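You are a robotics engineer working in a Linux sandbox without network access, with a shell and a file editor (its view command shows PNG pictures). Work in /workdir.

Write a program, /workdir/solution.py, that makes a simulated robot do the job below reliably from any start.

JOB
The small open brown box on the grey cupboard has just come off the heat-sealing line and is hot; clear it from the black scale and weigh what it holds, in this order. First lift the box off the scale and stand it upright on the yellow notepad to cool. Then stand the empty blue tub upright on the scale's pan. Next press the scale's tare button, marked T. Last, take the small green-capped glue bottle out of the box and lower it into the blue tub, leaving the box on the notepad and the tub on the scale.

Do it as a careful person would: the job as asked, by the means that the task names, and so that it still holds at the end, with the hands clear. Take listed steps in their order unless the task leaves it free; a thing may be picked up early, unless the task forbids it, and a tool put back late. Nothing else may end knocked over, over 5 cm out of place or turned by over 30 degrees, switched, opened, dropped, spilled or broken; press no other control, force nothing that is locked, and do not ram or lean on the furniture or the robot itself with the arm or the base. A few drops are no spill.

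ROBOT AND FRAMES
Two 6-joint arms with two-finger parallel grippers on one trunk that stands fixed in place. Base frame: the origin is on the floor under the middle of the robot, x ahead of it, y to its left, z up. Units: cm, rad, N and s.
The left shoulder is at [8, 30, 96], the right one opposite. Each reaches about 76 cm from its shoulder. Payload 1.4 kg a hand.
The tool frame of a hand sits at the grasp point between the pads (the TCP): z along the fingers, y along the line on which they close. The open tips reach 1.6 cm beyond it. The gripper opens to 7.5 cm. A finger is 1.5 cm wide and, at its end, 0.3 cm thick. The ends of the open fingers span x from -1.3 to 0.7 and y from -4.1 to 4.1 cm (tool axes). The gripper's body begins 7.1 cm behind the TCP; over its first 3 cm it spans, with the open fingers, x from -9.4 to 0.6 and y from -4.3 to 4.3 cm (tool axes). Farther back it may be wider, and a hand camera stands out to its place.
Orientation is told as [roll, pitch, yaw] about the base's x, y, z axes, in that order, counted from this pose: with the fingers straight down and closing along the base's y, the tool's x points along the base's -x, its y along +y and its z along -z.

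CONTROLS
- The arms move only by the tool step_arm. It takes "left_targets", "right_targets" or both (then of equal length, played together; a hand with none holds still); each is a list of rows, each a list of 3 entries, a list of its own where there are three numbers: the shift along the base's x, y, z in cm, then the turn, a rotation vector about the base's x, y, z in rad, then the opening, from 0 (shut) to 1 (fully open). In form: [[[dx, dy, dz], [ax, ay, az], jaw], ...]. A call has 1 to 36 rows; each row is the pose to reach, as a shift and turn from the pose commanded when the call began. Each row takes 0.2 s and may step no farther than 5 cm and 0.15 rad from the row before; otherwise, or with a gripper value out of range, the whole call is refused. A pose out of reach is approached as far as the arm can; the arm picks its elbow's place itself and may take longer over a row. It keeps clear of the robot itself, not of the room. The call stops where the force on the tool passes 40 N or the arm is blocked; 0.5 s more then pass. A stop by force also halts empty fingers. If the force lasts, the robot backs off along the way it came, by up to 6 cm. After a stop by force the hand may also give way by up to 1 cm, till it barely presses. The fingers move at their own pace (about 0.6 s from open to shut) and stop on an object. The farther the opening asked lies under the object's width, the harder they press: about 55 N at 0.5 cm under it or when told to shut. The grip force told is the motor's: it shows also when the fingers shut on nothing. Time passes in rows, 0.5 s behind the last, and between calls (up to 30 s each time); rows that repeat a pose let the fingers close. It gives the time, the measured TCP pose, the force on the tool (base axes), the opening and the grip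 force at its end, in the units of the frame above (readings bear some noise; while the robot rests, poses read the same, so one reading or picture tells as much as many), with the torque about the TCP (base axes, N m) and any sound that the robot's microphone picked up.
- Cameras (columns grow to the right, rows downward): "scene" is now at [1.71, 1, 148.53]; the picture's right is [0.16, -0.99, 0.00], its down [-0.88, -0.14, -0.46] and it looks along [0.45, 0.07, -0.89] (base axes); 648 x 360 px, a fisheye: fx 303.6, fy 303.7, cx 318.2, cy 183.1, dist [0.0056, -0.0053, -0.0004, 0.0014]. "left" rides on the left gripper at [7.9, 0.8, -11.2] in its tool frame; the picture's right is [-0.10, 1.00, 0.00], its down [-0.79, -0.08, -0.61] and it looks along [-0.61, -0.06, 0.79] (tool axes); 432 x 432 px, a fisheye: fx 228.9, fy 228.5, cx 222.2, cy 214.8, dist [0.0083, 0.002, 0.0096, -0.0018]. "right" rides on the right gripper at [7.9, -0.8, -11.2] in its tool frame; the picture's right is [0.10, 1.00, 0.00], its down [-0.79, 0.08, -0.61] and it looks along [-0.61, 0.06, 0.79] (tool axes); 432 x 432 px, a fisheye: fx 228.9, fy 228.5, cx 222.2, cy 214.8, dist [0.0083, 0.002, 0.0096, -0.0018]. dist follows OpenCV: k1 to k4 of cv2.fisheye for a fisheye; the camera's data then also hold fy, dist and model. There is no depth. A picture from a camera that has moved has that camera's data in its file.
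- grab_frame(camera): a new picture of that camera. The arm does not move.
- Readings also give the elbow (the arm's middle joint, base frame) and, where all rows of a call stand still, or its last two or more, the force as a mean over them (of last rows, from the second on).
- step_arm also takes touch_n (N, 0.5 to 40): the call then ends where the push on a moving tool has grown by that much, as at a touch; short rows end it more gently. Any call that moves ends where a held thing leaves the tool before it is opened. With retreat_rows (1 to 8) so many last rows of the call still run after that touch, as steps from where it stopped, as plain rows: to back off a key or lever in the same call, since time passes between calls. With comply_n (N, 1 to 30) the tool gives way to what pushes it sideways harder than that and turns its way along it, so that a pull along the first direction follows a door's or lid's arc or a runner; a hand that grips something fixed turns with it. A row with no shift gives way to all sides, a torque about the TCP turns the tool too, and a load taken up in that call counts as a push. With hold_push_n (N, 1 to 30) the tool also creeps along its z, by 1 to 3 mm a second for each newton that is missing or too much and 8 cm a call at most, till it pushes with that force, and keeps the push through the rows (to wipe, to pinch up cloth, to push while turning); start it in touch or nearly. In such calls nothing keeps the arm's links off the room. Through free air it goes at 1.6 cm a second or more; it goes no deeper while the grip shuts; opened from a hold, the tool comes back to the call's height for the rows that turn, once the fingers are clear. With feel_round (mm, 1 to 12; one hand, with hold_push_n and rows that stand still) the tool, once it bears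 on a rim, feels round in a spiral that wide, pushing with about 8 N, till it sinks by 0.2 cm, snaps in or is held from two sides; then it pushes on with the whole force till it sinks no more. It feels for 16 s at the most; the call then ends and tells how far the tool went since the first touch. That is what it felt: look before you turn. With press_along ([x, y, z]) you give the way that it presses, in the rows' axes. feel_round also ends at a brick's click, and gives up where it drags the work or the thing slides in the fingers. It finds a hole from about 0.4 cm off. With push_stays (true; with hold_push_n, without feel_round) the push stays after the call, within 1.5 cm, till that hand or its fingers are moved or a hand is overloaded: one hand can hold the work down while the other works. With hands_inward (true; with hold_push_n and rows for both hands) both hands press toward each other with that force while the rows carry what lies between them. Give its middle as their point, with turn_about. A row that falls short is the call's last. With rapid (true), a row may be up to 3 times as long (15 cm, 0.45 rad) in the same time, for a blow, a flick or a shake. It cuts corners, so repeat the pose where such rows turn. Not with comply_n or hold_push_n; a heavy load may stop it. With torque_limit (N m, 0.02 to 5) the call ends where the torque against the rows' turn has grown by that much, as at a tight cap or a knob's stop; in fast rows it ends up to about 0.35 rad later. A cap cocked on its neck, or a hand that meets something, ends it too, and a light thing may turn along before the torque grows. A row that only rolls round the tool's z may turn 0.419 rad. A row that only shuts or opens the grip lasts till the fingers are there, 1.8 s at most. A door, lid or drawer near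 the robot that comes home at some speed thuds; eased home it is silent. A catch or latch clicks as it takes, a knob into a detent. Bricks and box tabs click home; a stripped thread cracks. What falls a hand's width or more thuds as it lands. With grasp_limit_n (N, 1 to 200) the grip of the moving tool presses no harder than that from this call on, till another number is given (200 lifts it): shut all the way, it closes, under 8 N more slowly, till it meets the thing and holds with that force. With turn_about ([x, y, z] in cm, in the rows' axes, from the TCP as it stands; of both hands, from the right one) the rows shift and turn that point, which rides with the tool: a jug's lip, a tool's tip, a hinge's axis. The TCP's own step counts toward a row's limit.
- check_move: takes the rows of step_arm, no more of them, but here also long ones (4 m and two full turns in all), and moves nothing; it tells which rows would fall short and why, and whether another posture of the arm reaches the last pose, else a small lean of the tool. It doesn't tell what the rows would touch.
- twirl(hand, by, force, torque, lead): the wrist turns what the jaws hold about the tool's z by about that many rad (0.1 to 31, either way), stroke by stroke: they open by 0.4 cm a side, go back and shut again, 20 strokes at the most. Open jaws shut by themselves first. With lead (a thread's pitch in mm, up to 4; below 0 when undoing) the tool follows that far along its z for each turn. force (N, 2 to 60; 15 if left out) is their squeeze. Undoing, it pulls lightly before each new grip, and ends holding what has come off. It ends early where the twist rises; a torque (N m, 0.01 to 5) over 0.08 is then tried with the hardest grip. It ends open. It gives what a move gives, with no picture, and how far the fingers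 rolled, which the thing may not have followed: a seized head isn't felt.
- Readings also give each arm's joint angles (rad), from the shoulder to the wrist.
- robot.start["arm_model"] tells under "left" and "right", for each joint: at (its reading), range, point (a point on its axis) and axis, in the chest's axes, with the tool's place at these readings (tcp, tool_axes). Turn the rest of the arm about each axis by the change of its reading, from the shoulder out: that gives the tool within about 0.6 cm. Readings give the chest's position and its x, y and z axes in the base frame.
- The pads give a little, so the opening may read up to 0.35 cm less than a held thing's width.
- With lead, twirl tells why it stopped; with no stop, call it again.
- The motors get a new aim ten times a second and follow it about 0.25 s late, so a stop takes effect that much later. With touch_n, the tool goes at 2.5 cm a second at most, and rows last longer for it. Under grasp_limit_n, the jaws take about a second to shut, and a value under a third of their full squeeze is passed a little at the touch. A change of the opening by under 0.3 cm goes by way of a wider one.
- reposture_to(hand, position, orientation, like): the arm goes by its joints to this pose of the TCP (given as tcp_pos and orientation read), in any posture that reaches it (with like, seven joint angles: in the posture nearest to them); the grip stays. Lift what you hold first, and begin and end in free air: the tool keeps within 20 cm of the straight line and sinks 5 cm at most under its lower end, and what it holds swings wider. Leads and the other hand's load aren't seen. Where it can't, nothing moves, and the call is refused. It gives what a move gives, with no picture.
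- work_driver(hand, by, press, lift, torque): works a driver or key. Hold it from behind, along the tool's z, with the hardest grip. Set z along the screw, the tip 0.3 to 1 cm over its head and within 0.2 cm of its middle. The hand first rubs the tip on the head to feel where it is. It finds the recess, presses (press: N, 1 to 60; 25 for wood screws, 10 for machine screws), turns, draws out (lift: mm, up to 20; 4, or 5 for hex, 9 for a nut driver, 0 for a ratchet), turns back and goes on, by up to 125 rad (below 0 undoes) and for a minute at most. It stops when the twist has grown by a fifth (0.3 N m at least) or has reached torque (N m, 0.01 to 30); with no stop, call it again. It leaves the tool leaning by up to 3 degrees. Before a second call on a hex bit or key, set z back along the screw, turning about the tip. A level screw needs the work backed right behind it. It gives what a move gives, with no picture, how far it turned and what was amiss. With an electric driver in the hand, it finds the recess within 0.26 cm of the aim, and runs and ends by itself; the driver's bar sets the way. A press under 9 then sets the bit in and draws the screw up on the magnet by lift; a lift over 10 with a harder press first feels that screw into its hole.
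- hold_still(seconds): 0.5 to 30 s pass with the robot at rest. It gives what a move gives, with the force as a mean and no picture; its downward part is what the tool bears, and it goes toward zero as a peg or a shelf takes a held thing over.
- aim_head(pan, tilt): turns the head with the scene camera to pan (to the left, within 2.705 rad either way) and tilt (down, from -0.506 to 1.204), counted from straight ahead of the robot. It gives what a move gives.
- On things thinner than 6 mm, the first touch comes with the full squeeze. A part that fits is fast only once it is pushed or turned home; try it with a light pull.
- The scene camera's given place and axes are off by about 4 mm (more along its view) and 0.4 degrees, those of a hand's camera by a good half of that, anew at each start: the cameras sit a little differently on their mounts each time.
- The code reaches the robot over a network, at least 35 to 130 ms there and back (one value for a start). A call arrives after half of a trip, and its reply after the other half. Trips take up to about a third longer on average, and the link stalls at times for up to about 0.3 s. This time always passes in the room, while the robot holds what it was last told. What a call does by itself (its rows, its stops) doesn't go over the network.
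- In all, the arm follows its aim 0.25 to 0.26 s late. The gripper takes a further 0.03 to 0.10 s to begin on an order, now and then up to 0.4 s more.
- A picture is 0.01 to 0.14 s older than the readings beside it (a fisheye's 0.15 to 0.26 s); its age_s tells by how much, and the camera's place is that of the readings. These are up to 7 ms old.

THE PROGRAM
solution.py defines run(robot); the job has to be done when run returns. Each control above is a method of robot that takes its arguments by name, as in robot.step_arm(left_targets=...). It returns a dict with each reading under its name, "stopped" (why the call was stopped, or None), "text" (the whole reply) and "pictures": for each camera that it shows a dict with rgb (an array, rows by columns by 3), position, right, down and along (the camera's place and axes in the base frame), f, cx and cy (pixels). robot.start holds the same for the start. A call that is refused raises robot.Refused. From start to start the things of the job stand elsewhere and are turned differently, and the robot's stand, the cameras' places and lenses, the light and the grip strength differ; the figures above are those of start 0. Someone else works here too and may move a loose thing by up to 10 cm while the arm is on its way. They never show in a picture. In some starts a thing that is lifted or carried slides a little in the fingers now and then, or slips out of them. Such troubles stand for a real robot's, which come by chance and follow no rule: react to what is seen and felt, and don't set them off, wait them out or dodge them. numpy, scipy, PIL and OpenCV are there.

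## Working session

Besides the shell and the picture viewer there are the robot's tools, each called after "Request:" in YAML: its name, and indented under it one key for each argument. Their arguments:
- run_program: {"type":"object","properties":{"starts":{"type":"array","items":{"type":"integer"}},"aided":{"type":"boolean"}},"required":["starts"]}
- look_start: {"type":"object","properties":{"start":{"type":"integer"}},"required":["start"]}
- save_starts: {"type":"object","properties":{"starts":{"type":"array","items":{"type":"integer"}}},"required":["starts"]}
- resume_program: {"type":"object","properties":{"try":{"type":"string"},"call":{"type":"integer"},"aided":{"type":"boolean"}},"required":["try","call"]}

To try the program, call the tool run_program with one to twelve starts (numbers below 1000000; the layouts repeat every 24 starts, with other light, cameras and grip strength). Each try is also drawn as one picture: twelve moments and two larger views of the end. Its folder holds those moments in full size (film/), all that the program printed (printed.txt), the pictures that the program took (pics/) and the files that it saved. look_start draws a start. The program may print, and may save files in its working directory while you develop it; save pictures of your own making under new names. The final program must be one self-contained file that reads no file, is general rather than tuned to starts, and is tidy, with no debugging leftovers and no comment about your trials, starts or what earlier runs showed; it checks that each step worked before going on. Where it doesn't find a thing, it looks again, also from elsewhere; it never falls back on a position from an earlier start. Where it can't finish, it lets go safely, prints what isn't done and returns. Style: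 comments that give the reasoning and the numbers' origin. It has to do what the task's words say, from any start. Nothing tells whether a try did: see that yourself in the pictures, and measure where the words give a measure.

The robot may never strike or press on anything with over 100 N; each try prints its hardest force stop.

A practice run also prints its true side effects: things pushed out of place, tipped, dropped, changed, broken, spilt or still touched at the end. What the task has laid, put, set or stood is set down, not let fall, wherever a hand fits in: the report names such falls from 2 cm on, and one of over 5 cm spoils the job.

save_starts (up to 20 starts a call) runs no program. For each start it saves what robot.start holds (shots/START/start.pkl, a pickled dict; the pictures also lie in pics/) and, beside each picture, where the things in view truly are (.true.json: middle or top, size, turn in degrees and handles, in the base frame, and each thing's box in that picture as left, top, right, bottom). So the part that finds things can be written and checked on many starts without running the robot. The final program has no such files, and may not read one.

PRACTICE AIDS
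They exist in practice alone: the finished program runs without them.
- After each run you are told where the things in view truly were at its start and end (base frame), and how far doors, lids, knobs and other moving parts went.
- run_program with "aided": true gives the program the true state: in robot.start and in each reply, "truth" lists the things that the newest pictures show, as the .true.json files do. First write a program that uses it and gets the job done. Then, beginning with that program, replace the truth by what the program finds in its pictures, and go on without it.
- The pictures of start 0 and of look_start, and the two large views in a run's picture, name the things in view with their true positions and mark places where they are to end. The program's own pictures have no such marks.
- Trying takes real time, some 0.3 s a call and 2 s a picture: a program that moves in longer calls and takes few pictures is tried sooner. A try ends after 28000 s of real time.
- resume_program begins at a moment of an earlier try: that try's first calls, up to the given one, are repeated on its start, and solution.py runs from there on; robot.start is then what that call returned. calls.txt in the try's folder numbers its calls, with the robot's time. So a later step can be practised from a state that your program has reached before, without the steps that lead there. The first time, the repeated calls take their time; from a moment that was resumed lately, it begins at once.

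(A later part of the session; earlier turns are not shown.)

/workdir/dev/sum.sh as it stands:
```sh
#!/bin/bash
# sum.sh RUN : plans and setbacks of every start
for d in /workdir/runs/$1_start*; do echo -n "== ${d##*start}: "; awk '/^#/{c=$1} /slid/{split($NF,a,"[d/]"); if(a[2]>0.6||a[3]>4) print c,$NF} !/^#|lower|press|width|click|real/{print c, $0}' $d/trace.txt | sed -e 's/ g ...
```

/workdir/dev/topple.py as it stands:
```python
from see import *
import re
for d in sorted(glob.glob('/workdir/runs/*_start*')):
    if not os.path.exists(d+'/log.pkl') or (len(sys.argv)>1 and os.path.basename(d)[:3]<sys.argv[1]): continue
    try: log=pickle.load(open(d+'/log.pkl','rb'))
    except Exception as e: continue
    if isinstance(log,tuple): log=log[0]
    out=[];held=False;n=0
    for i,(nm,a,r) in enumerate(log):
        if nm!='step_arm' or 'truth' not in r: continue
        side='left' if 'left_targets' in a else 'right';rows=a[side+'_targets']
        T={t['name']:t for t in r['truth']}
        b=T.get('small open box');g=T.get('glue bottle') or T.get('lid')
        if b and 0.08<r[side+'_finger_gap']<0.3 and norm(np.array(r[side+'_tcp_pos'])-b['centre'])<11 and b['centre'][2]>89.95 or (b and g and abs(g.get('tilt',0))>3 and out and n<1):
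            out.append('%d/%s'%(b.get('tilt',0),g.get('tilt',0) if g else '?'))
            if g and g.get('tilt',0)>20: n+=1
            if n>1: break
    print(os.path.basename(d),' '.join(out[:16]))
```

View /workdir/runs/020_start319/film.png

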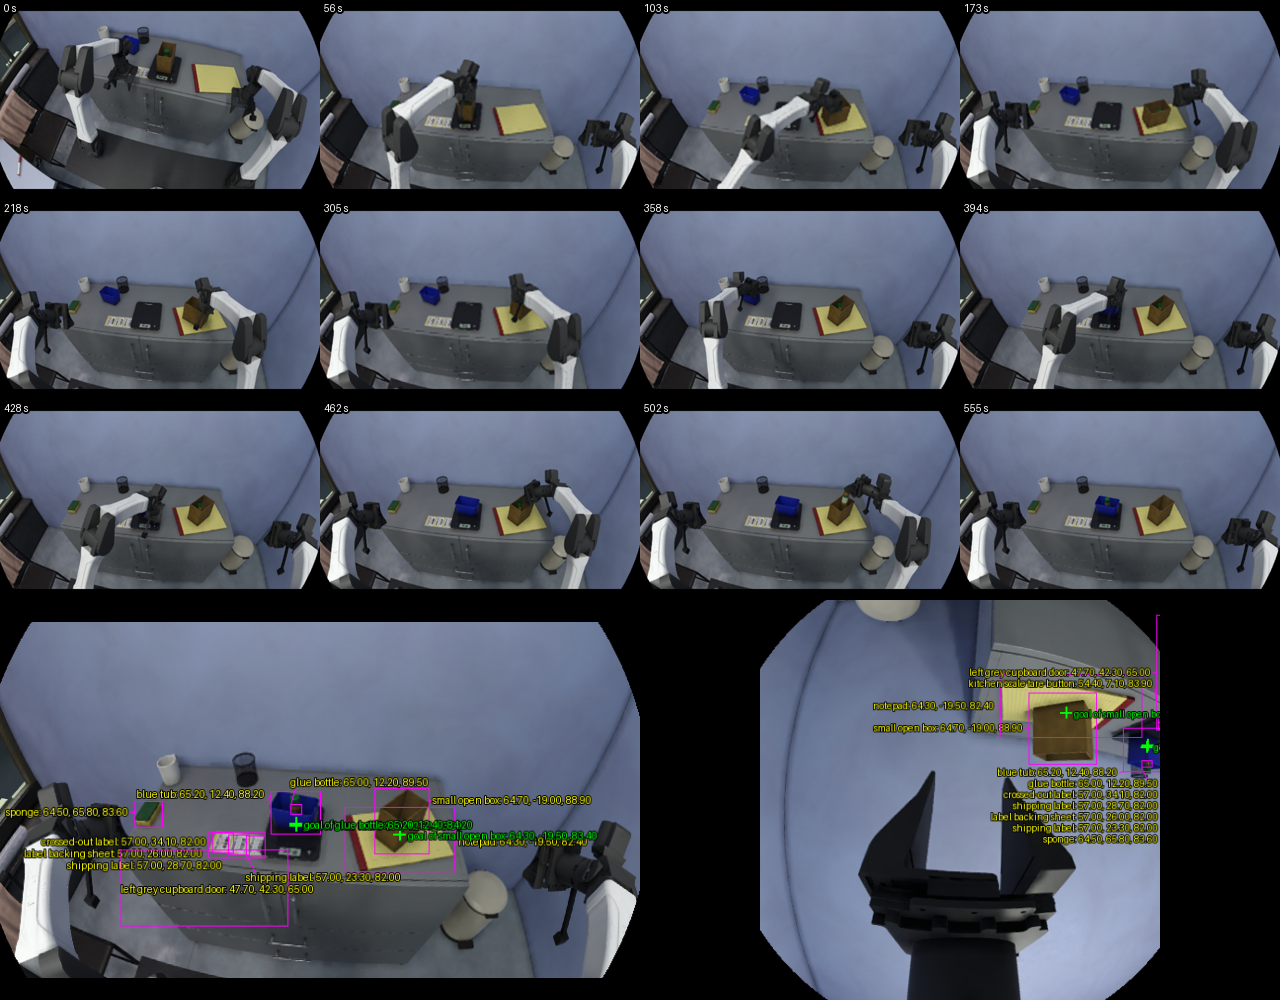

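Request:
run_program:
  starts: [400,401,402,403,404,405,406,407,408,409,410,315]
  aided: true

```text
start 400: the program ran to its end; ended at 326 s after 219 calls; force stops 0; side effects: none; picture: runs/022_start400/film.png
truly, at the start (base frame, cm): small open box middle [64.8, -1.1, 89.9], turned 0.0 degrees; notepad middle [62.0, -24.6, 82.4], turned 101.0 degrees; blue tub middle [74.5, 28.6, 86.4], turned 100.0 degrees; kitchen scale pan top [64.8, -1.1, 83.8], turned -90.0 degrees; kitchen scale tare button middle [54.4, -6.6, 83.9], slid to -0.0 (shut 0.0, open 0.2); glue bottle middle [64.8, -1.1, 89.4], turned 0.0 degrees; blue tray top [74.5, 28.6, 82.4], turned 100.0 degrees; crossed-out label middle [57.0, 19.1, 82.0], turned 0.0 degrees; shipping label middle [57.0, 13.7, 82.0], turned 0.0 degrees; right grey cupboard door middle [47.7, -27.3, 65.0], turned to 0.0 degrees (shut 0.0, open 108.0); left grey cupboard door middle [47.7, 27.3, 65.0], turned to 0.0 degrees (shut 0.0, open 108.0); label backing sheet middle [57.0, 11.0, 82.0], turned 0.0 degrees; shipping label middle [57.0, 8.3, 82.0], turned 0.0 degrees; sponge middle [64.5, 50.8, 83.6]; shipping label middle [57.0, 2.9, 82.0], turned 0.0 degrees; kitchen scale middle [63.0, -1.1, 82.9], turned -90.0 degrees
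truly, at the end (base frame, cm): small open box middle [62.1, -24.8, 88.9], turned 1.0 degrees; notepad middle [62.0, -24.6, 82.4], turned 101.0 degrees; blue tub middle [65.4, -1.4, 88.2], turned 90.0 degrees; kitchen scale pan top [64.8, -1.1, 83.8], turned -90.0 degrees; kitchen scale tare button middle [54.4, -6.6, 83.9], slid to -0.0 (shut 0.0, open 0.2); glue bottle middle [66.2, -2.4, 89.5], turned 30.0 degrees; blue tray top [65.4, -1.4, 84.2], turned 90.0 degrees; sponge middle [64.5, 50.8, 83.6]; crossed-out label middle [57.0, 19.1, 82.0], turned 0.0 degrees
truly, parts that move: kitchen scale tare button slides from 0 (shut) to 2 (open) mm: -0 at the start, -0 to 1 on the way, -0 at the end; right grey cupboard door turns from 0 (shut) to 108 (open) degrees: 0 at the start, 0 to 0 on the way, 0 at the end; left grey cupboard door turns from 0 (shut) to 108 (open) degrees: 0 at the start, 0 to 0 on the way, 0 at the end

start 401: the program ran to its end; ended at 669 s after 464 calls; force stops 0; side effects: none; picture: runs/022_start401/film.png
truly, at the start (base frame, cm): small open box middle [64.8, 13.6, 89.9], turned 0.0 degrees; notepad middle [71.5, -21.9, 82.4], turned -1.0 degrees; blue tub middle [68.3, 37.0, 86.4], turned -133.0 degrees; kitchen scale pan top [64.8, 13.6, 83.8], turned -90.0 degrees; kitchen scale tare button middle [54.4, 8.1, 83.9], slid to -0.0 (shut 0.0, open 0.2); glue bottle middle [64.8, 13.6, 89.4], turned 0.0 degrees; blue tray top [68.3, 37.0, 82.4], turned -133.0 degrees; shipping label middle [57.0, 28.7, 82.0], turned 0.0 degrees; label backing sheet middle [57.0, 26.0, 82.0], turned 0.0 degrees; crossed-out label middle [57.0, 34.1, 82.0], turned 0.0 degrees; shipping label middle [57.0, 23.3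, 82.0], turned 0.0 degrees; left grey cupboard door middle [47.7, 42.3, 65.0], turned to 0.0 degrees (shut 0.0, open 108.0); kitchen scale middle [63.0, 13.6, 82.9], turned -90.0 degrees; right grey cupboard door middle [47.7, -12.3, 65.0], turned to 0.0 degrees (shut 0.0, open 108.0); lid middle [64.8, 13.6, 94.0], turned 0.0 degrees; sponge middle [64.5, 65.8, 83.6]
truly, at the end (base frame, cm): small open box middle [69.8, -25.5, 88.9], turned 60.0 degrees; notepad middle [71.5, -21.9, 82.4], turned -1.0 degrees; blue tub middle [65.3, 13.5, 88.2], turned -180.0 degrees; kitchen scale pan top [64.8, 13.6, 83.8], turned -90.0 degrees; kitchen scale tare button middle [54.4, 8.1, 83.9], slid to -0.0 (shut 0.0, open 0.2); glue bottle middle [65.7, 13.1, 89.5], turned 70.0 degrees; blue tray top [65.3, 13.5, 84.2], turned -180.0 degrees; crossed-out label middle [57.0, 34.1, 82.0], turned 0.0 degrees; shipping label middle [57.0, 28.7, 82.0], turned 0.0 degrees; label backing sheet middle [57.0, 26.0, 82.0], turned 0.0 degrees; shipping label middle [57.0, 23.3, 82.0], turned 0.0 degrees; shipping label middle [57.0, 17.9, 82.0], turned 0.0 degrees; left grey cupboard door middle [47.7, 42.3, 65.0], turned to 0.0 degrees (shut 0.0, open 108.0); lid middle [65.7, 13.1, 94.1], turned 70.0 degrees; sponge middle [64.5, 65.8, 83.6]
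truly, parts that move: kitchen scale tare button slides from 0 (shut) to 2 (open) mm: -0 at the start, -0 to 2 on the way, -0 at the end; left grey cupboard door turns from 0 (shut) to 108 (open) degrees: 0 at the start, 0 to 0 on the way, 0 at the end; right grey cupboard door turns from 0 (shut) to 108 (open) degrees: 0 at the start, 0 to 0 on the way, 0 at the end

start 402: the program ran to its end; ended at 406 s after 281 calls; force stops 0; side effects: none; picture: runs/022_start402/film.png
truly, at the start (base frame, cm): small open box middle [64.8, 12.1, 89.9], turned 0.0 degrees; notepad middle [76.0, -16.8, 82.4], turned 66.0 degrees; blue tub middle [66.0, 32.9, 86.4], turned 96.0 degrees; kitchen scale pan top [64.8, 12.1, 83.8], turned -90.0 degrees; kitchen scale tare button middle [54.4, 6.6, 83.9], slid to -0.0 (shut 0.0, open 0.2); glue bottle middle [64.8, 12.1, 89.4], turned 0.0 degrees; blue tray top [66.0, 32.9, 82.4], turned 96.0 degrees; shipping label middle [57.0, 28.7, 82.0], turned 0.0 degrees; crossed-out label middle [57.0, 34.1, 82.0], turned 0.0 degrees; label backing sheet middle [57.0, 26.0, 82.0], turned 0.0 degrees; shipping label middle [57.0, 23.3, 82.0], turned 0.0 degrees; left grey cupboard door middle [47.7, 42.3, 65.0], turned to 0.0 degrees (shut 0.0, open 108.0); kitchen scale middle [63.0, 12.1, 82.9], turned -90.0 degrees; right grey cupboard door middle [47.7, -12.3, 65.0], turned to 0.0 degrees (shut 0.0, open 108.0); lid middle [64.8, 12.1, 94.0], turned 0.0 degrees; sponge middle [64.5, 65.8, 83.6]
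truly, at the end (base frame, cm): small open box middle [72.9, -15.2, 88.9], turned 6.0 degrees; notepad middle [76.0, -16.8, 82.4], turned 66.0 degrees; blue tub middle [65.2, 12.0, 88.2], turned 51.0 degrees; kitchen scale pan top [64.8, 12.1, 83.8], turned -90.0 degrees; kitchen scale tare button middle [54.4, 6.6, 83.9], slid to -0.0 (shut 0.0, open 0.2); glue bottle middle [63.2, 9.7, 89.5], turned 31.0 degrees; blue tray top [65.2, 12.0, 84.2], turned 51.0 degrees; crossed-out label middle [57.0, 34.1, 82.0], turned 0.0 degrees; shipping label middle [57.0, 28.7, 82.0], turned 0.0 degrees; label backing sheet middle [57.0, 26.0, 82.0], turned 0.0 degrees; shipping label middle [57.0, 23.3, 82.0], turned 0.0 degrees; shipping label middle [57.0, 17.9, 82.0], turned 0.0 degrees; left grey cupboard door middle [47.7, 42.3, 65.0], turned to 0.0 degrees (shut 0.0, open 108.0); sponge middle [64.5, 65.8, 83.6]
truly, parts that move: kitchen scale tare button slides from 0 (shut) to 2 (open) mm: -0 at the start, -0 to 2 on the way, -0 at the end; left grey cupboard door turns from 0 (shut) to 108 (open) degrees: 0 at the start, 0 to 0 on the way, 0 at the end; right grey cupboard door turns from 0 (shut) to 108 (open) degrees: 0 at the start, 0 to 0 on the way, 0 at the end

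start 403: the program ran to its end; ended at 328 s after 225 calls; force stops 0; side effects: none; picture: runs/022_start403/film.png
truly, at the start (base frame, cm): small open box middle [64.8, 16.9, 89.9], turned 0.0 degrees; notepad middle [58.6, -17.7, 82.4], turned -169.0 degrees; blue tub middle [73.4, 36.1, 86.4], turned 3.0 degrees; kitchen scale pan top [64.8, 16.9, 83.8], turned -90.0 degrees; kitchen scale tare button middle [54.4, 11.4, 83.9], slid to -0.0 (shut 0.0, open 0.2); glue bottle middle [64.8, 16.9, 89.4], turned 0.0 degrees; label backing sheet middle [57.0, 31.0, 82.0], turned 0.0 degrees; shipping label middle [57.0, 28.3, 82.0], turned 0.0 degrees; shipping label middle [57.0, 33.7, 82.0], turned 0.0 degrees; shipping label middle [57.0, 22.9, 82.0], turned 0.0 degrees; crossed-out label middle [57.0, 39.1, 82.1], turned 0.0 degrees; kitchen scale middle [63.0, 16.9, 82.9], turned -90.0 degrees; lid middle [64.8, 16.9, 94.0], turned 0.0 degrees; left grey cupboard door middle [47.7, 47.3, 65.0], turned to 0.0 degrees (shut 0.0, open 108.0); right grey cupboard door middle [47.7, -7.3, 65.0], turned to 0.0 degrees (shut 0.0, open 108.0)
truly, at the end (base frame, cm): small open box middle [56.6, -13.3, 88.9], turned -49.0 degrees; notepad middle [58.6, -17.7, 82.4], turned -169.0 degrees; blue tub middle [65.4, 17.0, 88.2], turned 0.0 degrees; kitchen scale pan top [64.8, 16.9, 83.8], turned -90.0 degrees; kitchen scale tare button middle [54.4, 11.4, 83.9], slid to -0.0 (shut 0.0, open 0.2); glue bottle middle [65.7, 17.2, 89.5], turned -10.0 degrees; blue tray top [65.4, 17.0, 84.2], turned 0.0 degrees; crossed-out label middle [57.0, 39.1, 82.0], turned 0.0 degrees; shipping label middle [57.0, 33.7, 82.0], turned 0.0 degrees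; label backing sheet middle [57.0, 31.0, 82.0], turned 0.0 degrees; shipping label middle [57.0, 28.3, 82.0], turned 0.0 degrees; lid middle [65.7, 17.2, 94.1], turned -10.0 degrees; left grey cupboard door middle [47.7, 47.3, 65.0], turned to 0.0 degrees (shut 0.0, open 108.0)
truly, parts that move: kitchen scale tare button slides from 0 (shut) to 2 (open) mm: -0 at the start, -0 to 1 on the way, -0 at the end; left grey cupboard door turns from 0 (shut) to 108 (open) degrees: 0 at the start, 0 to 0 on the way, 0 at the end; right grey cupboard door turns from 0 (shut) to 108 (open) degrees: 0 at the start, 0 to 0 on the way, 0 at the end

start 404: the program ran to its end; ended at 328 s after 216 calls; force stops 0; side effects: none; picture: runs/022_start404/film.png
truly, at the start (base frame, cm): small open box middle [64.8, 12.8, 89.9], turned 0.0 degrees; notepad middle [68.8, -13.6, 82.4], turned -82.0 degrees; blue tub middle [71.8, 35.4, 86.4], turned 119.0 degrees; kitchen scale pan top [64.8, 12.8, 83.8], turned -90.0 degrees; kitchen scale tare button middle [54.4, 7.3, 83.9], slid to -0.0 (shut 0.0, open 0.2); glue bottle middle [64.8, 12.8, 89.4], turned 0.0 degrees; blue tray top [71.8, 35.4, 82.4], turned 119.0 degrees; shipping label middle [57.0, 28.7, 82.0], turned 0.0 degrees; crossed-out label middle [57.0, 34.1, 82.0], turned 0.0 degrees; label backing sheet middle [57.0, 26.0, 82.0], turned 0.0 degrees; shipping label middle [57.0, 23.3, 82.0], turned 0.0 degrees; left grey cupboard door middle [47.7, 42.3, 65.0], turned to 0.0 degrees (shut 0.0, open 108.0); kitchen scale middle [63.0, 12.8, 82.9], turned -90.0 degrees; right grey cupboard door middle [47.7, -12.3, 65.0], turned to 0.0 degrees (shut 0.0, open 108.0); lid middle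 [64.8, 12.8, 94.0], turned 0.0 degrees; sponge middle [64.5, 65.8, 83.6]
truly, at the end (base frame, cm): small open box middle [61.3, -13.4, 88.9], turned -61.0 degrees; notepad middle [68.8, -13.6, 82.4], turned -82.0 degrees; blue tub middle [65.6, 12.4, 88.2], turned 90.0 degrees; kitchen scale pan top [64.8, 12.8, 83.8], turned -90.0 degrees; kitchen scale tare button middle [54.4, 7.3, 83.9], slid to -0.0 (shut 0.0, open 0.2); glue bottle middle [65.6, 12.6, 89.5], turned -20.0 degrees; blue tray top [65.5, 12.4, 84.2], turned 90.0 degrees; crossed-out label middle [57.0, 34.1, 82.0], turned 0.0 degrees; shipping label middle [57.0, 28.7, 82.0], turned 0.0 degrees; label backing sheet middle [57.0, 26.0, 82.0], turned 0.0 degrees; shipping label middle [57.0, 23.3, 82.0], turned 0.0 degrees; left grey cupboard door middle [47.7, 42.3, 65.0], turned to 0.0 degrees (shut 0.0, open 108.0); sponge middle [64.5, 65.8, 83.6]; lid middle [65.6, 12.6, 94.1], turned -20.0 degrees
truly, parts that move: kitchen scale tare button slides from 0 (shut) to 2 (open) mm: -0 at the start, -0 to 2 on the way, -0 at the end; left grey cupboard door turns from 0 (shut) to 108 (open) degrees: 0 at the start, 0 to 0 on the way, 0 at the end; right grey cupboard door turns from 0 (shut) to 108 (open) degrees: 0 at the start, 0 to 0 on the way, 0 at the end

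start 405: the program ran to its end; ended at 426 s after 270 calls; force stops 0; side effects: none; picture: runs/022_start405/film.png
truly, at the start (base frame, cm): small open box middle [64.8, 15.9, 89.9], turned 0.0 degrees; notepad middle [75.4, -6.7, 82.4], turned 94.0 degrees; blue tub middle [74.3, 36.9, 86.4], turned 44.0 degrees; kitchen scale pan top [64.8, 15.9, 83.8], turned -90.0 degrees; kitchen scale tare button middle [54.4, 10.4, 83.9], slid to -0.0 (shut 0.0, open 0.2); glue bottle middle [64.8, 15.9, 89.4], turned 0.0 degrees; label backing sheet middle [57.0, 31.0, 82.0], turned 0.0 degrees; shipping label middle [57.0, 28.3, 82.0], turned 0.0 degrees; shipping label middle [57.0, 33.7, 82.0], turned 0.0 degrees; shipping label middle [57.0, 22.9, 82.0], turned 0.0 degrees; crossed-out label middle [57.0, 39.1, 82.1], turned 0.0 degrees; kitchen scale middle [63.0, 15.9, 82.9], turned -90.0 degrees; lid middle [64.8, 15.9, 94.0], turned 0.0 degrees; left grey cupboard door middle [47.7, 47.3, 65.0], turned to 0.0 degrees (shut 0.0, open 108.0); right grey cupboard door middle [47.7, -7.3, 65.0], turned to 0.0 degrees (shut 0.0, open 108.0)
truly, at the end (base frame, cm): small open box middle [69.5, -4.0, 88.9], turned 2.0 degrees; notepad middle [75.4, -6.7, 82.4], turned 94.0 degrees; blue tub middle [65.5, 15.7, 88.2], turned 9.0 degrees; kitchen scale pan top [64.8, 15.9, 83.8], turned -90.0 degrees; kitchen scale tare button middle [54.4, 10.4, 83.9], slid to -0.0 (shut 0.0, open 0.2); glue bottle middle [65.8, 15.7, 89.5], turned 51.0 degrees; blue tray top [65.5, 15.7, 84.2], turned 9.0 degrees; crossed-out label middle [57.0, 39.1, 82.0], turned 0.0 degrees; shipping label middle [57.0, 33.7, 82.0], turned 0.0 degrees; label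 backing sheet middle [57.0, 31.0, 82.0], turned 0.0 degrees; shipping label middle [57.0, 28.3, 82.0], turned 0.0 degrees; left grey cupboard door middle [47.7, 47.3, 65.0], turned to 0.0 degrees (shut 0.0, open 108.0); lid middle [65.8, 15.7, 94.1], turned 51.0 degrees
truly, parts that move: kitchen scale tare button slides from 0 (shut) to 2 (open) mm: -0 at the start, -0 to 1.8 on the way, -0 at the end; left grey cupboard door turns from 0 (shut) to 108 (open) degrees: 0 at the start, 0 to 0 on the way, 0 at the end; right grey cupboard door turns from 0 (shut) to 108 (open) degrees: 0 at the start, 0 to 0 on the way, 0 at the end

start 406: the program ran to its end; ended at 341 s after 226 calls; force stops 0; side effects: none; picture: runs/022_start406/film.png
truly, at the start (base frame, cm): small open box middle [64.8, 3.7, 89.9], turned 0.0 degrees; notepad middle [72.4, -31.0, 82.4], turned -152.0 degrees; blue tub middle [73.4, 38.4, 86.4], turned -116.0 degrees; kitchen scale pan top [64.8, 3.7, 83.8], turned -90.0 degrees; kitchen scale tare button middle [54.4, -1.8, 83.9], slid to -0.0 (shut 0.0, open 0.2); blue tray top [73.4, 38.4, 82.4], turned -116.0 degrees; crossed-out label middle [57.0, 29.1, 82.1], turned 0.0 degrees; shipping label middle [57.0, 23.7, 82.1], turned 0.0 degrees; label backing sheet middle [57.0, 21.0, 82.0], turned 0.0 degrees; shipping label middle [57.0, 18.3, 82.1], turned 0.0 degrees; shipping label middle [57.0, 12.9, 82.1], turned 0.0 degrees; left grey cupboard door middle [47.7, 37.3, 65.0], turned to 0.0 degrees (shut 0.0, open 108.0); right grey cupboard door middle [47.7, -17.3, 65.0], turned to 0.0 degrees (shut 0.0, open 108.0); kitchen scale middle [63.0, 3.7, 82.9], turned -90.0 degrees; lid middle [64.8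, 3.7, 94.0], turned 0.0 degrees; sponge middle [64.5, 60.8, 83.6]
truly, at the end (base frame, cm): small open box middle [71.8, -29.0, 88.9], turned 8.0 degrees; notepad middle [72.4, -31.0, 82.4], turned -153.0 degrees; blue tub middle [65.4, 3.8, 88.2], turned -131.0 degrees; kitchen scale pan top [64.8, 3.7, 83.8], turned -90.0 degrees; kitchen scale tare button middle [54.4, -1.8, 83.9], slid to -0.0 (shut 0.0, open 0.2); glue bottle middle [64.8, 3.0, 89.5], turned 29.0 degrees; blue tray top [65.4, 3.8, 84.2], turned -131.0 degrees; crossed-out label middle [57.0, 29.1, 82.1], turned 0.0 degrees; shipping label middle [57.0, 23.7, 82.1], turned 0.0 degrees; label backing sheet middle [57.0, 21.0, 82.0], turned 0.0 degrees; shipping label middle [57.0, 18.3, 82.1], turned 0.0 degrees; sponge middle [64.5, 60.8, 83.6]; left grey cupboard door middle [47.7, 37.3, 65.0], turned to 0.0 degrees (shut 0.0, open 108.0)
truly, parts that move: kitchen scale tare button slides from 0 (shut) to 2 (open) mm: -0 at the start, -0 to 2 on the way, -0 at the end; left grey cupboard door turns from 0 (shut) to 108 (open) degrees: 0 at the start, 0 to 0 on the way, 0 at the end; right grey cupboard door turns from 0 (shut) to 108 (open) degrees: 0 at the start, 0 to 0 on the way, 0 at the end

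start 407: the program ran to its end; ended at 488 s after 343 calls; force stops 0; side effects: none; picture: runs/022_start407/film.png
truly, at the start (base frame, cm): small open box middle [64.8, 16.3, 89.9], turned 0.0 degrees; notepad middle [65.8, -21.1, 82.4], turned 129.0 degrees; blue tub middle [68.3, 40.2, 86.4], turned 134.0 degrees; kitchen scale pan top [64.8, 16.3, 83.8], turned -90.0 degrees; kitchen scale tare button middle [54.4, 10.8, 83.9], slid to -0.0 (shut 0.0, open 0.2); glue bottle middle [64.8, 16.3, 89.4], turned 0.0 degrees; blue tray top [68.3, 40.2, 82.4], turned 134.0 degrees; label backing sheet middle [57.0, 31.0, 82.0], turned 0.0 degrees; shipping label middle [57.0, 28.3, 82.0], turned 0.0 degrees; shipping label middle [57.0, 33.7, 82.0], turned 0.0 degrees; shipping label middle [57.0, 22.9, 82.0], turned 0.0 degrees; crossed-out label middle [57.0, 39.1, 82.1], turned 0.0 degrees; kitchen scale middle [63.0, 16.3, 82.9], turned -90.0 degrees; lid middle [64.8, 16.3, 94.0], turned 0.0 degrees; left grey cupboard door middle [47.7, 47.3, 65.0], turned to 0.0 degrees (shut 0.0, open 108.0); right grey cupboard door middle [47.7, -7.3, 65.0], turned to 0.0 degrees (shut 0.0, open 108.0)
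truly, at the end (base frame, cm): small open box middle [66.4, -21.2, 88.9], turned 10.0 degrees; notepad middle [65.8, -21.1, 82.4], turned 129.0 degrees; blue tub middle [65.4, 16.3, 88.2], turned 87.0 degrees; kitchen scale pan top [64.8, 16.3, 83.8], turned -90.0 degrees; kitchen scale tare button middle [54.4, 10.8, 83.9], slid to -0.0 (shut 0.0, open 0.2); glue bottle middle [65.9, 16.4, 89.5], turned 36.0 degrees; blue tray top [65.4, 16.4, 84.2], turned 87.0 degrees; crossed-out label middle [57.0, 39.1, 82.0], turned 0.0 degrees; shipping label middle [57.0, 33.7, 82.0], turned 0.0 degrees; label backing sheet middle [57.0, 31.0, 82.0], turned 0.0 degrees; shipping label middle [57.0, 28.3, 82.0], turned 0.0 degrees; shipping label middle [57.0, 22.9, 82.0], turned 0.0 degrees; left grey cupboard door middle [47.7, 47.3, 65.0], turned to 0.0 degrees (shut 0.0, open 108.0); lid middle [65.9, 16.4, 94.1], turned 36.0 degrees
truly, parts that move: kitchen scale tare button slides from 0 (shut) to 2 (open) mm: -0 at the start, -0 to 1.3 on the way, -0 at the end; left grey cupboard door turns from 0 (shut) to 108 (open) degrees: 0 at the start, 0 to 0 on the way, 0 at the end; right grey cupboard door turns from 0 (shut) to 108 (open) degrees: 0 at the start, 0 to 0 on the way, 0 at the end

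start 408: the program ran to its end; ended at 315 s after 218 calls; force stops 0; side effects: none; picture: runs/022_start408/film.png
truly, at the start (base frame, cm): small open box middle [64.8, 18.0, 89.9], turned 0.0 degrees; notepad middle [66.7, -15.0, 82.4], turned 114.0 degrees; blue tub middle [75.6, 35.2, 86.4], turned 95.0 degrees; kitchen scale pan top [64.8, 18.0, 83.8], turned -90.0 degrees; kitchen scale tare button middle [54.4, 12.5, 83.9], slid to -0.0 (shut 0.0, open 0.2); glue bottle middle [64.8, 18.0, 89.4], turned 0.0 degrees; blue tray top [75.6, 35.2, 82.4], turned 95.0 degrees; label backing sheet middle [57.0, 31.0, 82.0], turned 0.0 degrees; shipping label middle [57.0, 28.3, 82.0], turned 0.0 degrees; shipping label middle [57.0, 33.7, 82.0], turned 0.0 degrees; crossed-out label middle [57.0, 39.1, 82.0], turned 0.0 degrees; kitchen scale middle [63.0, 18.0, 82.9], turned -90.0 degrees; lid middle [64.8, 18.0, 94.0], turned 0.0 degrees; left grey cupboard door middle [47.7, 47.3, 65.0], turned to 0.0 degrees (shut 0.0, open 108.0); right grey cupboard door middle [47.7, -7.3, 65.0], turned to 0.0 degrees (shut 0.0, open 108.0)
truly, at the end (base frame, cm): small open box middle [58.2, -16.5, 88.9], turned -55.0 degrees; notepad middle [66.7, -15.0, 82.4], turned 114.0 degrees; blue tub middle [65.3, 17.8, 88.2], turned 90.0 degrees; kitchen scale pan top [64.8, 18.0, 83.8], turned -90.0 degrees; kitchen scale tare button middle [54.4, 12.5, 83.9], slid to -0.0 (shut 0.0, open 0.2); glue bottle middle [65.8, 18.1, 89.5], turned -10.0 degrees; blue tray top [65.3, 17.8, 84.2], turned 90.0 degrees; crossed-out label middle [57.0, 39.1, 82.0], turned 0.0 degrees; shipping label middle [57.0, 33.7, 82.0], turned 0.0 degrees; label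 backing sheet middle [57.0, 31.0, 82.0], turned 0.0 degrees; shipping label middle [57.0, 28.3, 82.0], turned 0.0 degrees; lid middle [65.9, 18.0, 94.1], turned -10.0 degrees; left grey cupboard door middle [47.7, 47.3, 65.0], turned to 0.0 degrees (shut 0.0, open 108.0); kitchen scale middle [63.0, 18.0, 82.9], turned -90.0 degrees
truly, parts that move: kitchen scale tare button slides from 0 (shut) to 2 (open) mm: -0 at the start, -0 to 2 on the way, -0 at the end; left grey cupboard door turns from 0 (shut) to 108 (open) degrees: 0 at the start, 0 to 0 on the way, 0 at the end; right grey cupboard door turns from 0 (shut) to 108 (open) degrees: 0 at the start, 0 to 0 on the way, 0 at the end

start 409: the program ran to its end; ended at 421 s after 280 calls; force stops 0; side effects: none; picture: runs/022_start409/film.png
truly, at the start (base frame, cm): small open box middle [64.8, 11.5, 89.9], turned 0.0 degrees; notepad middle [65.1, -25.2, 82.4], turned 103.0 degrees; blue tub middle [69.1, 40.1, 86.4], turned -142.0 degrees; kitchen scale pan top [64.8, 11.5, 83.8], turned -90.0 degrees; kitchen scale tare button middle [54.4, 6.0, 83.9], slid to -0.0 (shut 0.0, open 0.2); glue bottle middle [64.8, 11.5, 89.4], turned 0.0 degrees; blue tray top [69.1, 40.1, 82.4], turned -142.0 degrees; shipping label middle [57.0, 28.7, 82.0], turned 0.0 degrees; crossed-out label middle [57.0, 34.1, 82.1], turned 0.0 degrees; label backing sheet middle [57.0, 26.0, 82.0], turned 0.0 degrees; shipping label middle [57.0, 23.3, 82.0], turned 0.0 degrees; left grey cupboard door middle [47.7, 42.3, 65.0], turned to 0.0 degrees (shut 0.0, open 108.0); right grey cupboard door middle [47.7, -12.3, 65.0], turned to 0.0 degrees (shut 0.0, open 108.0); kitchen scale middle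 [63.0, 11.5, 82.9], turned -90.0 degrees; lid middle [64.8, 11.5, 94.0], turned 0.0 degrees; sponge middle [64.5, 65.8, 83.6]
truly, at the end (base frame, cm): small open box middle [65.3, -25.4, 88.9], turned 2.0 degrees; notepad middle [65.1, -25.2, 82.4], turned 103.0 degrees; blue tub middle [65.5, 11.4, 88.2], turned -180.0 degrees; kitchen scale pan top [64.8, 11.5, 83.8], turned -90.0 degrees; kitchen scale tare button middle [54.4, 6.0, 83.9], slid to -0.0 (shut 0.0, open 0.2); glue bottle middle [62.4, 10.3, 89.5], turned 30.0 degrees; blue tray top [65.5, 11.4, 84.2], turned -180.0 degrees; crossed-out label middle [57.0, 34.1, 82.0], turned 0.0 degrees; shipping label middle [57.0, 28.7, 82.0], turned 0.0 degrees; label backing sheet middle [57.0, 26.0, 82.0], turned 0.0 degrees; shipping label middle [57.0, 23.3, 82.0], turned 0.0 degrees; shipping label middle [57.0, 17.9, 82.0], turned 0.0 degrees; sponge middle [64.5, 65.8, 83.6]; left grey cupboard door middle [47.7, 42.3, 65.0], turned to 0.0 degrees (shut 0.0, open 108.0)
truly, parts that move: kitchen scale tare button slides from 0 (shut) to 2 (open) mm: -0 at the start, -0 to 1.2 on the way, -0 at the end; left grey cupboard door turns from 0 (shut) to 108 (open) degrees: 0 at the start, 0 to 0 on the way, 0 at the end; right grey cupboard door turns from 0 (shut) to 108 (open) degrees: 0 at the start, 0 to 0 on the way, 0 at the end

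start 410: the program ran to its end; ended at 326 s after 229 calls; force stops 0; side effects: none; picture: runs/022_start410/film.png
truly, at the start (base frame, cm): small open box middle [64.8, 23.8, 89.9], turned 0.0 degrees; notepad middle [68.1, -11.5, 82.4], turned 179.0 degrees; blue tub middle [72.1, 42.2, 86.4], turned -89.0 degrees; kitchen scale pan top [64.8, 23.8, 83.8], turned -90.0 degrees; kitchen scale tare button middle [54.4, 18.3, 83.9], slid to -0.0 (shut 0.0, open 0.2); glue bottle middle [64.8, 23.8, 89.4], turned 0.0 degrees; shipping label middle [57.0, 33.3, 82.0], turned 0.0 degrees; label backing sheet middle [57.0, 36.0, 82.0], turned 0.0 degrees; shipping label middle [57.0, 38.7, 82.0], turned 0.0 degrees; crossed-out label middle [57.0, 44.1, 82.0], turned 0.0 degrees; kitchen scale middle [63.0, 23.8, 82.9], turned -90.0 degrees; lid middle [64.8, 23.8, 94.0], turned 0.0 degrees; left grey cupboard door middle [47.7, 52.3, 65.0], turned to 0.0 degrees (shut 0.0, open 108.0); right grey cupboard door middle [47.7, -2.3, 65.0], turned to 0.0 degrees (shut 0.0, open 108.0)
truly, at the end (base frame, cm): small open box middle [66.2, -3.2, 88.9], turned -12.0 degrees; notepad middle [68.1, -11.5, 82.4], turned 179.0 degrees; blue tub middle [65.3, 23.6, 88.2], turned -91.0 degrees; kitchen scale pan top [64.8, 23.8, 83.8], turned -90.0 degrees; kitchen scale tare button middle [54.4, 18.3, 83.9], slid to -0.0 (shut 0.0, open 0.2); glue bottle middle [65.9, 23.6, 89.5], turned -2.0 degrees; blue tray top [65.3, 23.6, 84.2], turned -91.0 degrees; crossed-out label middle [57.0, 44.1, 82.0], turned 0.0 degrees; shipping label middle [57.0, 38.7, 82.0], turned 0.0 degrees; label backing sheet middle [57.0, 36.0, 82.0], turned 0.0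 degrees; shipping label middle [57.0, 33.3, 82.0], turned 0.0 degrees; lid middle [65.9, 23.6, 94.1], turned -2.0 degrees; kitchen scale middle [63.0, 23.8, 82.9], turned -90.0 degrees; left grey cupboard door middle [47.7, 52.3, 65.0], turned to 0.0 degrees (shut 0.0, open 108.0)
truly, parts that move: kitchen scale tare button slides from 0 (shut) to 2 (open) mm: -0 at the start, -0 to 2 on the way, -0 at the end; left grey cupboard door turns from 0 (shut) to 108 (open) degrees: 0 at the start, 0 to 0 on the way, 0 at the end; right grey cupboard door turns from 0 (shut) to 108 (open) degrees: 0 at the start, 0 to 0 on the way, 0 at the end

start 315: the program ran to its end; ended at 588 s after 385 calls; force stops 0; side effects: none; picture: runs/022_start315/film.png
truly, at the start (base frame, cm): small open box middle [69.8, 18.6, 89.9], turned 0.0 degrees; notepad middle [73.2, -12.7, 82.4], turned 12.0 degrees; blue tub middle [75.3, 41.0, 86.4], turned -29.0 degrees; kitchen scale pan top [69.8, 18.6, 83.8], turned -90.0 degrees; kitchen scale tare button middle [59.4, 13.1, 83.9], slid to -0.0 (shut 0.0, open 0.2); shipping label middle [62.0, 27.9, 82.1], turned 0.0 degrees; shipping label middle [62.0, 33.3, 82.1], turned 0.0 degrees; label backing sheet middle [62.0, 36.0, 82.0], turned 0.0 degrees; shipping label middle [62.0, 38.7, 82.1], turned 0.0 degrees; crossed-out label middle [62.0, 44.1, 82.1], turned 0.0 degrees; kitchen scale middle [68.0, 18.6, 82.9], turned -90.0 degrees; lid middle [69.8, 18.6, 94.0], turned 0.0 degrees; left grey cupboard door middle [52.7, 52.3, 65.0], turned to 0.0 degrees (shut 0.0, open 108.0); right grey cupboard door middle [52.7, -2.3, 65.0], turned to 0.0 degrees (shut 0.0, open 108.0)
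truly, at the end (base frame, cm): small open box middle [69.9, -5.2, 88.9], turned 0.0 degrees; notepad middle [73.2, -12.7, 82.4], turned 12.0 degrees; blue tub middle [70.4, 18.7, 88.2], turned 1.0 degrees; kitchen scale pan top [69.8, 18.6, 83.8], turned -90.0 degrees; kitchen scale tare button middle [59.4, 13.1, 83.9], slid to -0.0 (shut 0.0, open 0.2); glue bottle middle [71.2, 18.7, 89.5], turned 44.0 degrees; blue tray top [70.4, 18.7, 84.2], turned 1.0 degrees; crossed-out label middle [62.0, 44.1, 82.1], turned 0.0 degrees; shipping label middle [62.0, 38.7, 82.1], turned 0.0 degrees; label backing sheet middle [62.0, 36.0, 82.0], turned 0.0 degrees; shipping label middle [62.0, 33.3, 82.1], turned 0.0 degrees; shipping label middle [62.0, 27.9, 82.1], turned 0.0 degrees
truly, parts that move: kitchen scale tare button slides from 0 (shut) to 2 (open) mm: -0 at the start, -0 to 1.3 on the way, -0 at the end; left grey cupboard door turns from 0 (shut) to 108 (open) degrees: 0 at the start, 0 to 0 on the way, 0 at the end; right grey cupboard door turns from 0 (shut) to 108 (open) degrees: 0 at the start, 0 to 0 on the way, 0 at the end
```

```bash
cd /workdir/dev; export OMP_NUM_THREADS=1; ./sum.sh 022; python3 topple.py 022 2>&1 | tail -20; grep -h width ../runs/022*/trace.txt | cut -c1-14 | paste -sd' '; grep -h real ../runs/022*/trace.txt | paste -sd' '
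```

```text
== 315: #26 box Lg2.9p72|#49 The box has sunk to the fingertips; it is put back for a new grip.|#84 box Lg2.9p72|#106 The box has sunk to the fingertips; it is put back for a new grip.|#140 box Lg2.9p72|#192 tub Lg3.8p68|#274 bottle Rg3.4p65|#331 bottle Lg5.0p72|#385 DONE
== 400: #26 box Rg2.9p56|#86 tub Lg3.8p60|#168 bottle Rg3.4p56|#219 DONE
== 401: #26 box Lg2.9p72|#90 box Rg2.9p60|#141 box Rg2.9p72|#205 tub Lg3.8p48|#298 bottle Rg3.4p60|#316    call 327 stopped: stopped in row 7 (right hand): the held thing L the tool; the commanded pose is now the measured one|#316 The bottle has slipped out of the fingers.|#316 SB: The R arm's move was cut short (stopped in row 7 (right hand): the held thing L the tool; the commanded pose is now the measured one).|#334 SB: No grip of the bottle is in reach.|#343 bottle Rg3.4p56|#403 bottle Lg5.0p72|#464 DONE
== 402: #26 box Lg2.9p52|#83 box Rg2.9p68|#139 tub Lg3.8p48|#220 bottle Rg3.4p64|#249 slid0.2/5|#281 DONE
== 403: #26 box Lg2.9p60|#80 tub Lg3.8p64|#166 bottle Lg3.4p59|#225 DONE
== 404: #26 box Lg2.9p64|#78 tub Lg3.8p52|#159 bottle Lg3.4p65|#216 DONE
== 405: #26 box Lg2.9p68|#79 tub Lg3.8p68|#160 bottle Rg3.4p64|#216 bottle Lg5.0p64|#270 DONE
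== 406: #26 box Rg2.9p60|#82 tub Lg3.8p60|#167 bottle Rg3.4p57|#226 DONE
== 407: #26 box Lg2.9p48|#84 box Rg2.9p48|#144 tub Lg3.8p48|#231 bottle Rg3.4p44|#289 bottle Lg5.0p64|#343 DONE
== 408: #26 box Lg2.9p64|#84 tub Lg3.8p64|#166 bottle Lg3.4p64|#218 DONE
== 409: #26 box Lg2.9p52|#81 box Rg2.9p68|#145 tub Lg3.8p56|#229 bottle Rg3.4p64|#280 DONE
== 410: #26 box Lg2.9p64|#78 tub Lg3.8p60|#166 bottle Lg3.4p64|#229 DONE
022_start315 1/1 3/3 1/1 1/1 1/1 0/0 1/1 0/0 0/0 0/0 1/1 1/1 1/1 1/1 1/1 1/1
022_start400 1/1 0/0 0/0 0/0 3/3 3/3 2/2 2/2 2/2 2/2 1/1 1/1 0/9 0/8 0/8 0/5
022_start401 1/1 2/2 1/1 1/1 1/1 1/1 1/1 1/1 1/1 1/1 1/? 1/? 1/? 1/? 1/? 2/28
022_start402 1/1 1/1 1/1 1/1 0/0 1/1 1/1 1/1 1/1 1/1 1/1 0/0 1/1 1/1 1/1 2/2
022_start403 2/2 2/2 1/1 2/2 1/1 1/1 2/2 0/4 0/4
022_start404 1/1 2/2 1/1 1/1 1/1 2/2 2/2 0/5 0/7 0/7 0/4 0/4 0/4
022_start405 2/2 3/3 1/1 1/1 2/2 2/2 2/2 0/5
022_start406 1/1 1/1 1/1 3/3 2/2 2/2 2/2 2/2 1/1 0/9 0/9 0/9 0/8 0/6 0/4
022_start407 1/1 1/1 1/1 1/1 0/0 1/1 0/0 0/? 0/0 1/1 0/0 0/0 0/0 0/0 0/0 1/1
022_start408 1/1 2/2 1/1 1/1 1/1 2/2 1/1 1/1 1/1 1/1 0/4 0/6 0/6
022_start409 1/1 1/1 1/1 1/1 0/0 0/0 1/1 0/0 0/0 0/0 0/0 1/1 2/2 2/2 1/? 1/?
022_start410 2/2 2/2 1/1 1/1 1/1 2/2 2/2 0/5 0/4
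   width 2.849    width 2.849    width 2.899    width 2.849    width 2.849    width 2.849    width 2.849    width 2.849    width 2.899    width 2.899    width 2.849    width 2.899
real 1209 s, own 84 s real 725 s, own 49 s real 1360 s, own 90 s real 889 s, own 65 s real 742 s, own 48 s real 740 s, own 49 s real 931 s, own 63 s real 729 s, own 49 s real 1006 s, own 75 s real 689 s, own 47 s real 880 s, own 61 s real 722 s, own 47 s
```

```bash
cd /workdir/dev; export OMP_NUM_THREADS=1; cut -c1-210 ../runs/022_start401/trace.txt | grep -v "lower\|press" | awk '/^#(19[0-9]|29[0-9])/{p=1} /^#210/{p=0} p'; echo; cut -c1-210 ../runs/022_start315/trace.txt | grep -v "lower\|press" | sed -n 4,34p
```

```text
#293 - pad[82:98](0.7 -0.3 0.0) tub[46:97](-0.0 0.1 0.0)
#298 r dh0.6/0.5 pad[63:100,56:100](0.7 -0.4 0.0) tub[46:97,0:0](-0.1 0.1 0.0) lag[-0.1 -0.2  0.4] off[ 14.04 -35.84  11.72]/25
PLAN bottle right > [66.  14.  84.2] gap 3.4 pitch 60 yaw -20 grip [-0.6 -0.1 10.1] span 49.4/46.4 price 4.9
#302 r dh0.5/0.4 pad[58:100,36:97](0.7 -0.4 0.0) bot?[0:0,0:0](0.4 -0.5 0.3 tilt30) lag[-0.2  0.2  0.4] off[-3.8   1.22  5.81]/1
#307 r dh0.1/0.1 pad[58:98,29:96](0.7 -0.3 0.0) bot?[0:0,0:0] lag[-0.1  0.2  1. ] off[-2.49  0.48  4.51]/1
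#316 r dh0.3/1.1 pad[54:98,29:96](0.6 -0.3 0.0) bot?[0:0,0:0] lag[-0.1  0.2  0.8] off[0.06 0.41 0.23]/2
   call 327 stopped: stopped in row 7 (right hand): the held thing left the tool; the commanded pose is now the measured one
The bottle has slipped out of the fingers.
Setback: The right arm's move was cut short (stopped in row 7 (right hand): the held thing left the tool; the commanded pose is now the measured one).
#334 - bot?[11:54]
Setback: No grip of the bottle is in reach.
#338 - bot[11:63]
#343 r dh0.7/0.5 bot[0:0,31:100](0.4 -0.4 0.1) lag[-0.  -0.1  0.5] off[-9.07 -1.19 10.09]/96
PLAN bottle right > [66.5 -9.7 82.8] gap 3.4 pitch 56 yaw -11 grip [-0.1  0.3 10.7] span 49.5/44.6 price 10.8
#347 r dh0.5/0.4 bot?[0:0,0:0](0.4 -0.4 0.1) lag[-0.1  0.2  0.8] off[-3.09  0.44  4.91]/1
#352 r dh0.1/0.1 bot?[0:0,0:0](0.4 -0.4 0.1) lag[-0.2  0.3  0.5] off[-1.56  0.16  3.6 ]/1
#360 r dh0.2/0.1 bot?[0:0,0:0](0.4 -0.4 0.1) lag[-0.3  0.3  0.4] off[0.18 0.19 0.01]/0
#372 r dh0.8/0.5 pad[70:97,17:100](0.7 -0.2 0.0) bot[0:0,115:93](0.7 -0.5 0.2 tilt8) lag[ 0.1  0.1 -1.2] off[-0.07 -0.06 -0.26]/1 HELD z96.15 lean7.9 gap2.52 slid0.2/0
#378 r dh0.8/0.9 bot[0:0,106:92](0.7 -0.2 0.1) lag[-0.1 -0.2  0.8] off[-0.15 -0.05 -0.24]/3 HELD z87.09 lean1.5 gap2.52 slid0.0/2
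#383 r dh0.3/0.2 bot[0:0,90:95](0.6 -0.3 0.1 tilt1) lag[-0.1 -0.   0.4] off[-0.21 -0.03 -0.2 ]/3 HELD z83.77 lean0.8 gap2.52 slid0.1/1
#398 - bot[23:100]
#403 l dh0.6/0.3 bot[18:100,58:93](0.0 -0.3 0.1) lag[0.2 0.4 0.8] off[-9.35  0.12  8.4 ]/32
PLAN bottle left > [67.4 13.9 84.2] gap 5.0 pitch 72 yaw -40 grip [-0.2  0.2  9.9] span 47.3/39.1 price 1.1
#408 l dh0.5/0.5 bot[0:0,92:95](0.1 -0.3 0.1) lag[0.1 0.2 0.8] off[-3.15 -0.27  3.99]/0
#415 l dh0.4/0.6 box[40:97,62:100](0.6 -0.4 -0.0) bot[0:0,30:93](0.1 -0.3 0.1) lag[0.  0.3 0.6] off[0.33 0.28 0.71]/1
#424 l dh0.4/0.7 box[40:100,59:98](0.6 -0.4 0.0) bot[0:0,52:82](0.1 -0.4 0.1) lag[-0.   0.3 -1.4] off[ 0.34 -0.12  0.11]/2
#432 l dh0.3/0.4 pad[54:100,95:85](0.5 -0.5 0.0) box[40:100,70:98](0.6 -0.5 -0.0) bot[0:0,27:88](0.2 -0.4 -0.1 tilt1) lag[-0.1  0.2 -1.3] off[ 0.   -0.02  0.46]/2 HELD z85.02 lean0.9 gap2.53 slid0.2/0
#438 l dh1.3/1.3 box[40:100,39:97](0.5 -0.5 0.0) bot[5:60,58:87](0.4 0.1 -0.1 tilt2) lag[ 0.  -0.1 -1.2] off[-0.1  -0.01  0.4 ]/3 HELD z93.74 lean0.9 gap2.53 slid0.1/1
#447 l dh0.7/0.7 bot[0:0,25:72](0.0 0.0 -0.1 tilt1) lag[-0.1  0.3  0.4] off[-0.11 -0.03  0.41]/3 HELD z85.80 lean0.2 gap2.53 slid0.0/0
#464 - bot[32:93](-0.0 0.1 0.0)
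DONE
real 1360 s, own 90 s

#26 l dh0.3/1.1 lag[0.  0.1 0.4]
PLAN box left > [69.5 -6.9 82.8] gap 2.9 pitch 72 yaw -0 grip [-1.5 -4.  12. ] span 43.1/49.6 price 22.7
#31 l dh0.3/0.3 box[0:0,144:97](-0.1 -0.0 0.0) lag[-0.2  0.1  0.2] off[-2.8   0.    4.08]/1
#36 l dh0.2/0.2 box[0:0,169:97](-0.1 0.1 0.0) lag[-0.3 -0.1  0.2] off[-1.61 -0.37  2.31]/1
#43 l dh0.0/0.1 box[0:0,209:98](-0.1 0.1 -0.0) lag[-0.4 -0.   0.2] off[-0.06 -0.04  0.11]/1
#49 l dh0.2/0.3 box[0:0,204:98](0.1 0.2 0.0 tilt3) lag[-0.3 -0.  -2.2] off[ 0.09 -0.09  0.29]/1 HELD z84.74 lean2.8 gap0.19 slid0.1/1
The box has sunk to the fingertips; it is put back for a new grip.
#55 l dh0.3/0.2 box[0:0,206:97](0.2 0.1 -0.0 tilt1) lag[-0.1  0.1 -2.1] off[ 0.12 -0.04  0.3 ]/1 HELD z86.19 lean0.7 gap0.19 slid0.1/0
#60 l dh0.1/0.1 box[0:0,204:98](0.2 0.1 0.0 tilt1) lag[-0.1  0.2 -1.3] off[ 0.14 -0.08  0.29]/1 HELD z85.72 lean0.8 gap0.19 slid0.0/0
#80 - box[37:91](-0.2 -0.2 -0.0)
#84 l dh0.6/0.6 box[0:0,135:98](-0.1 -0.1 0.0) lag[0.1 0.2 0.4] off[-7.33  0.43  8.71]/25
PLAN box left > [69.5 -6.8 82.8] gap 2.9 pitch 72 yaw -1 grip [-1.5 -4.  12. ] span 43.3/49.6 price 22.7
#89 l dh0.3/0.4 box[0:0,142:97](-0.0 -0.1 -0.0) lag[-0.2 -0.   0.6] off[-2.87 -0.09  4.18]/0
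#94 l dh0.0/0.1 box[0:0,169:99](-0.0 0.0 -0.0) lag[-0.3 -0.1  0.1] off[-1.61 -0.13  2.41]/1
#100 l dh0.0/0.1 box[0:0,209:97](-0.0 0.1 -0.0) lag[-0.3 -0.1  0.1] off[-0.05 -0.11  0.07]/1
#106 l dh0.1/0.2 box[0:0,205:99](0.0 0.2 -0.1 tilt2) lag[-0.3 -0.  -2.1] off[-0.   -0.09  0.23]/1 HELD z84.95 lean2.7 gap0.17 slid0.1/1
The box has sunk to the fingertips; it is put back for a new grip.
#112 l dh0.2/0.1 box[0:0,206:99](0.2 0.1 0.0 tilt1) lag[-0.1 -0.1 -2.1] off[ 0.02 -0.08  0.24]/1 HELD z86.43 lean1.0 gap0.17 slid0.0/0
#116 l dh0.1/0.1 box[0:0,205:99](0.3 0.1 -0.0 tilt1) lag[-0.2  0.1 -1.5] off[ 0.04 -0.04  0.25]/1 HELD z85.60 lean1.0 gap0.17 slid0.0/0
#136 - box[35:94](-0.2 -0.2 -0.0)
#140 l dh0.6/0.6 box[0:0,136:97](-0.1 -0.1 0.0) lag[-0.   0.1  0.5] off[-7.43  0.42  8.88]/25
PLAN box left > [70.2 -4.3 82.8] gap 2.9 pitch 72 yaw -1 grip [-0.5  4.  11.6] span 42.8/50.1 price 21.9
#145 l dh0.4/0.4 box[8:87,90:96](-0.0 0.1 0.0) lag[-0.3 -0.1  0.5] off[-3.08 -0.36  4.69]/1
#150 l dh0.1/0.4 box[8:100,99:96](-0.0 0.1 0.0) lag[-0.3 -0.1  0.1] off[-1.93  0.07  2.66]/1
#156 l dh0.0/0.4 box[7:100,117:97](-0.0 0.1 0.0) lag[-0.4 -0.1  0.1] off[0.13 0.02 0.02]/1
#162 l dh0.1/0.1 box[17:100,119:99](0.0 0.1 -0.0 tilt2) lag[-0.3 -0.  -2.2] off[ 0.3  -0.13  0.19]/1 HELD z84.90 lean2.2 gap0.22 slid0.1/1
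#169 l dh0.2/0.3 box[11:100,119:99](-0.1 0.2 0.3 tilt1) lag[-0.3 -0.  -0.1] off[ 0.28 -0.11  0.21]/1 HELD z85.58 lean1.2 gap0.22 slid0.0/0
#173 l dh0.1/0.1 box[16:100,119:99](-0.1 0.2 0.2 tilt2) lag[-0.4 -0.  -0.4] off[ 0.26 -0.12  0.2 ]/1 HELD z83.66 lean0.9 gap0.22 slid0.0/0
#187 - box[44:97](-0.4 0.1 -0.0)
#192 l dh0.4/1.2 box[44:97,42:95](-0.4 0.1 -0.0) lag[-0.1  0.4  0.5] off[-20.03  35.85   3.92]/30
PLAN tub left > [70.6 19.3 83.8] gap 3.8 pitch 68 yaw -27 grip [ 0.5 -3.5  7.4] span 49.7/45.7 price 14.3
```

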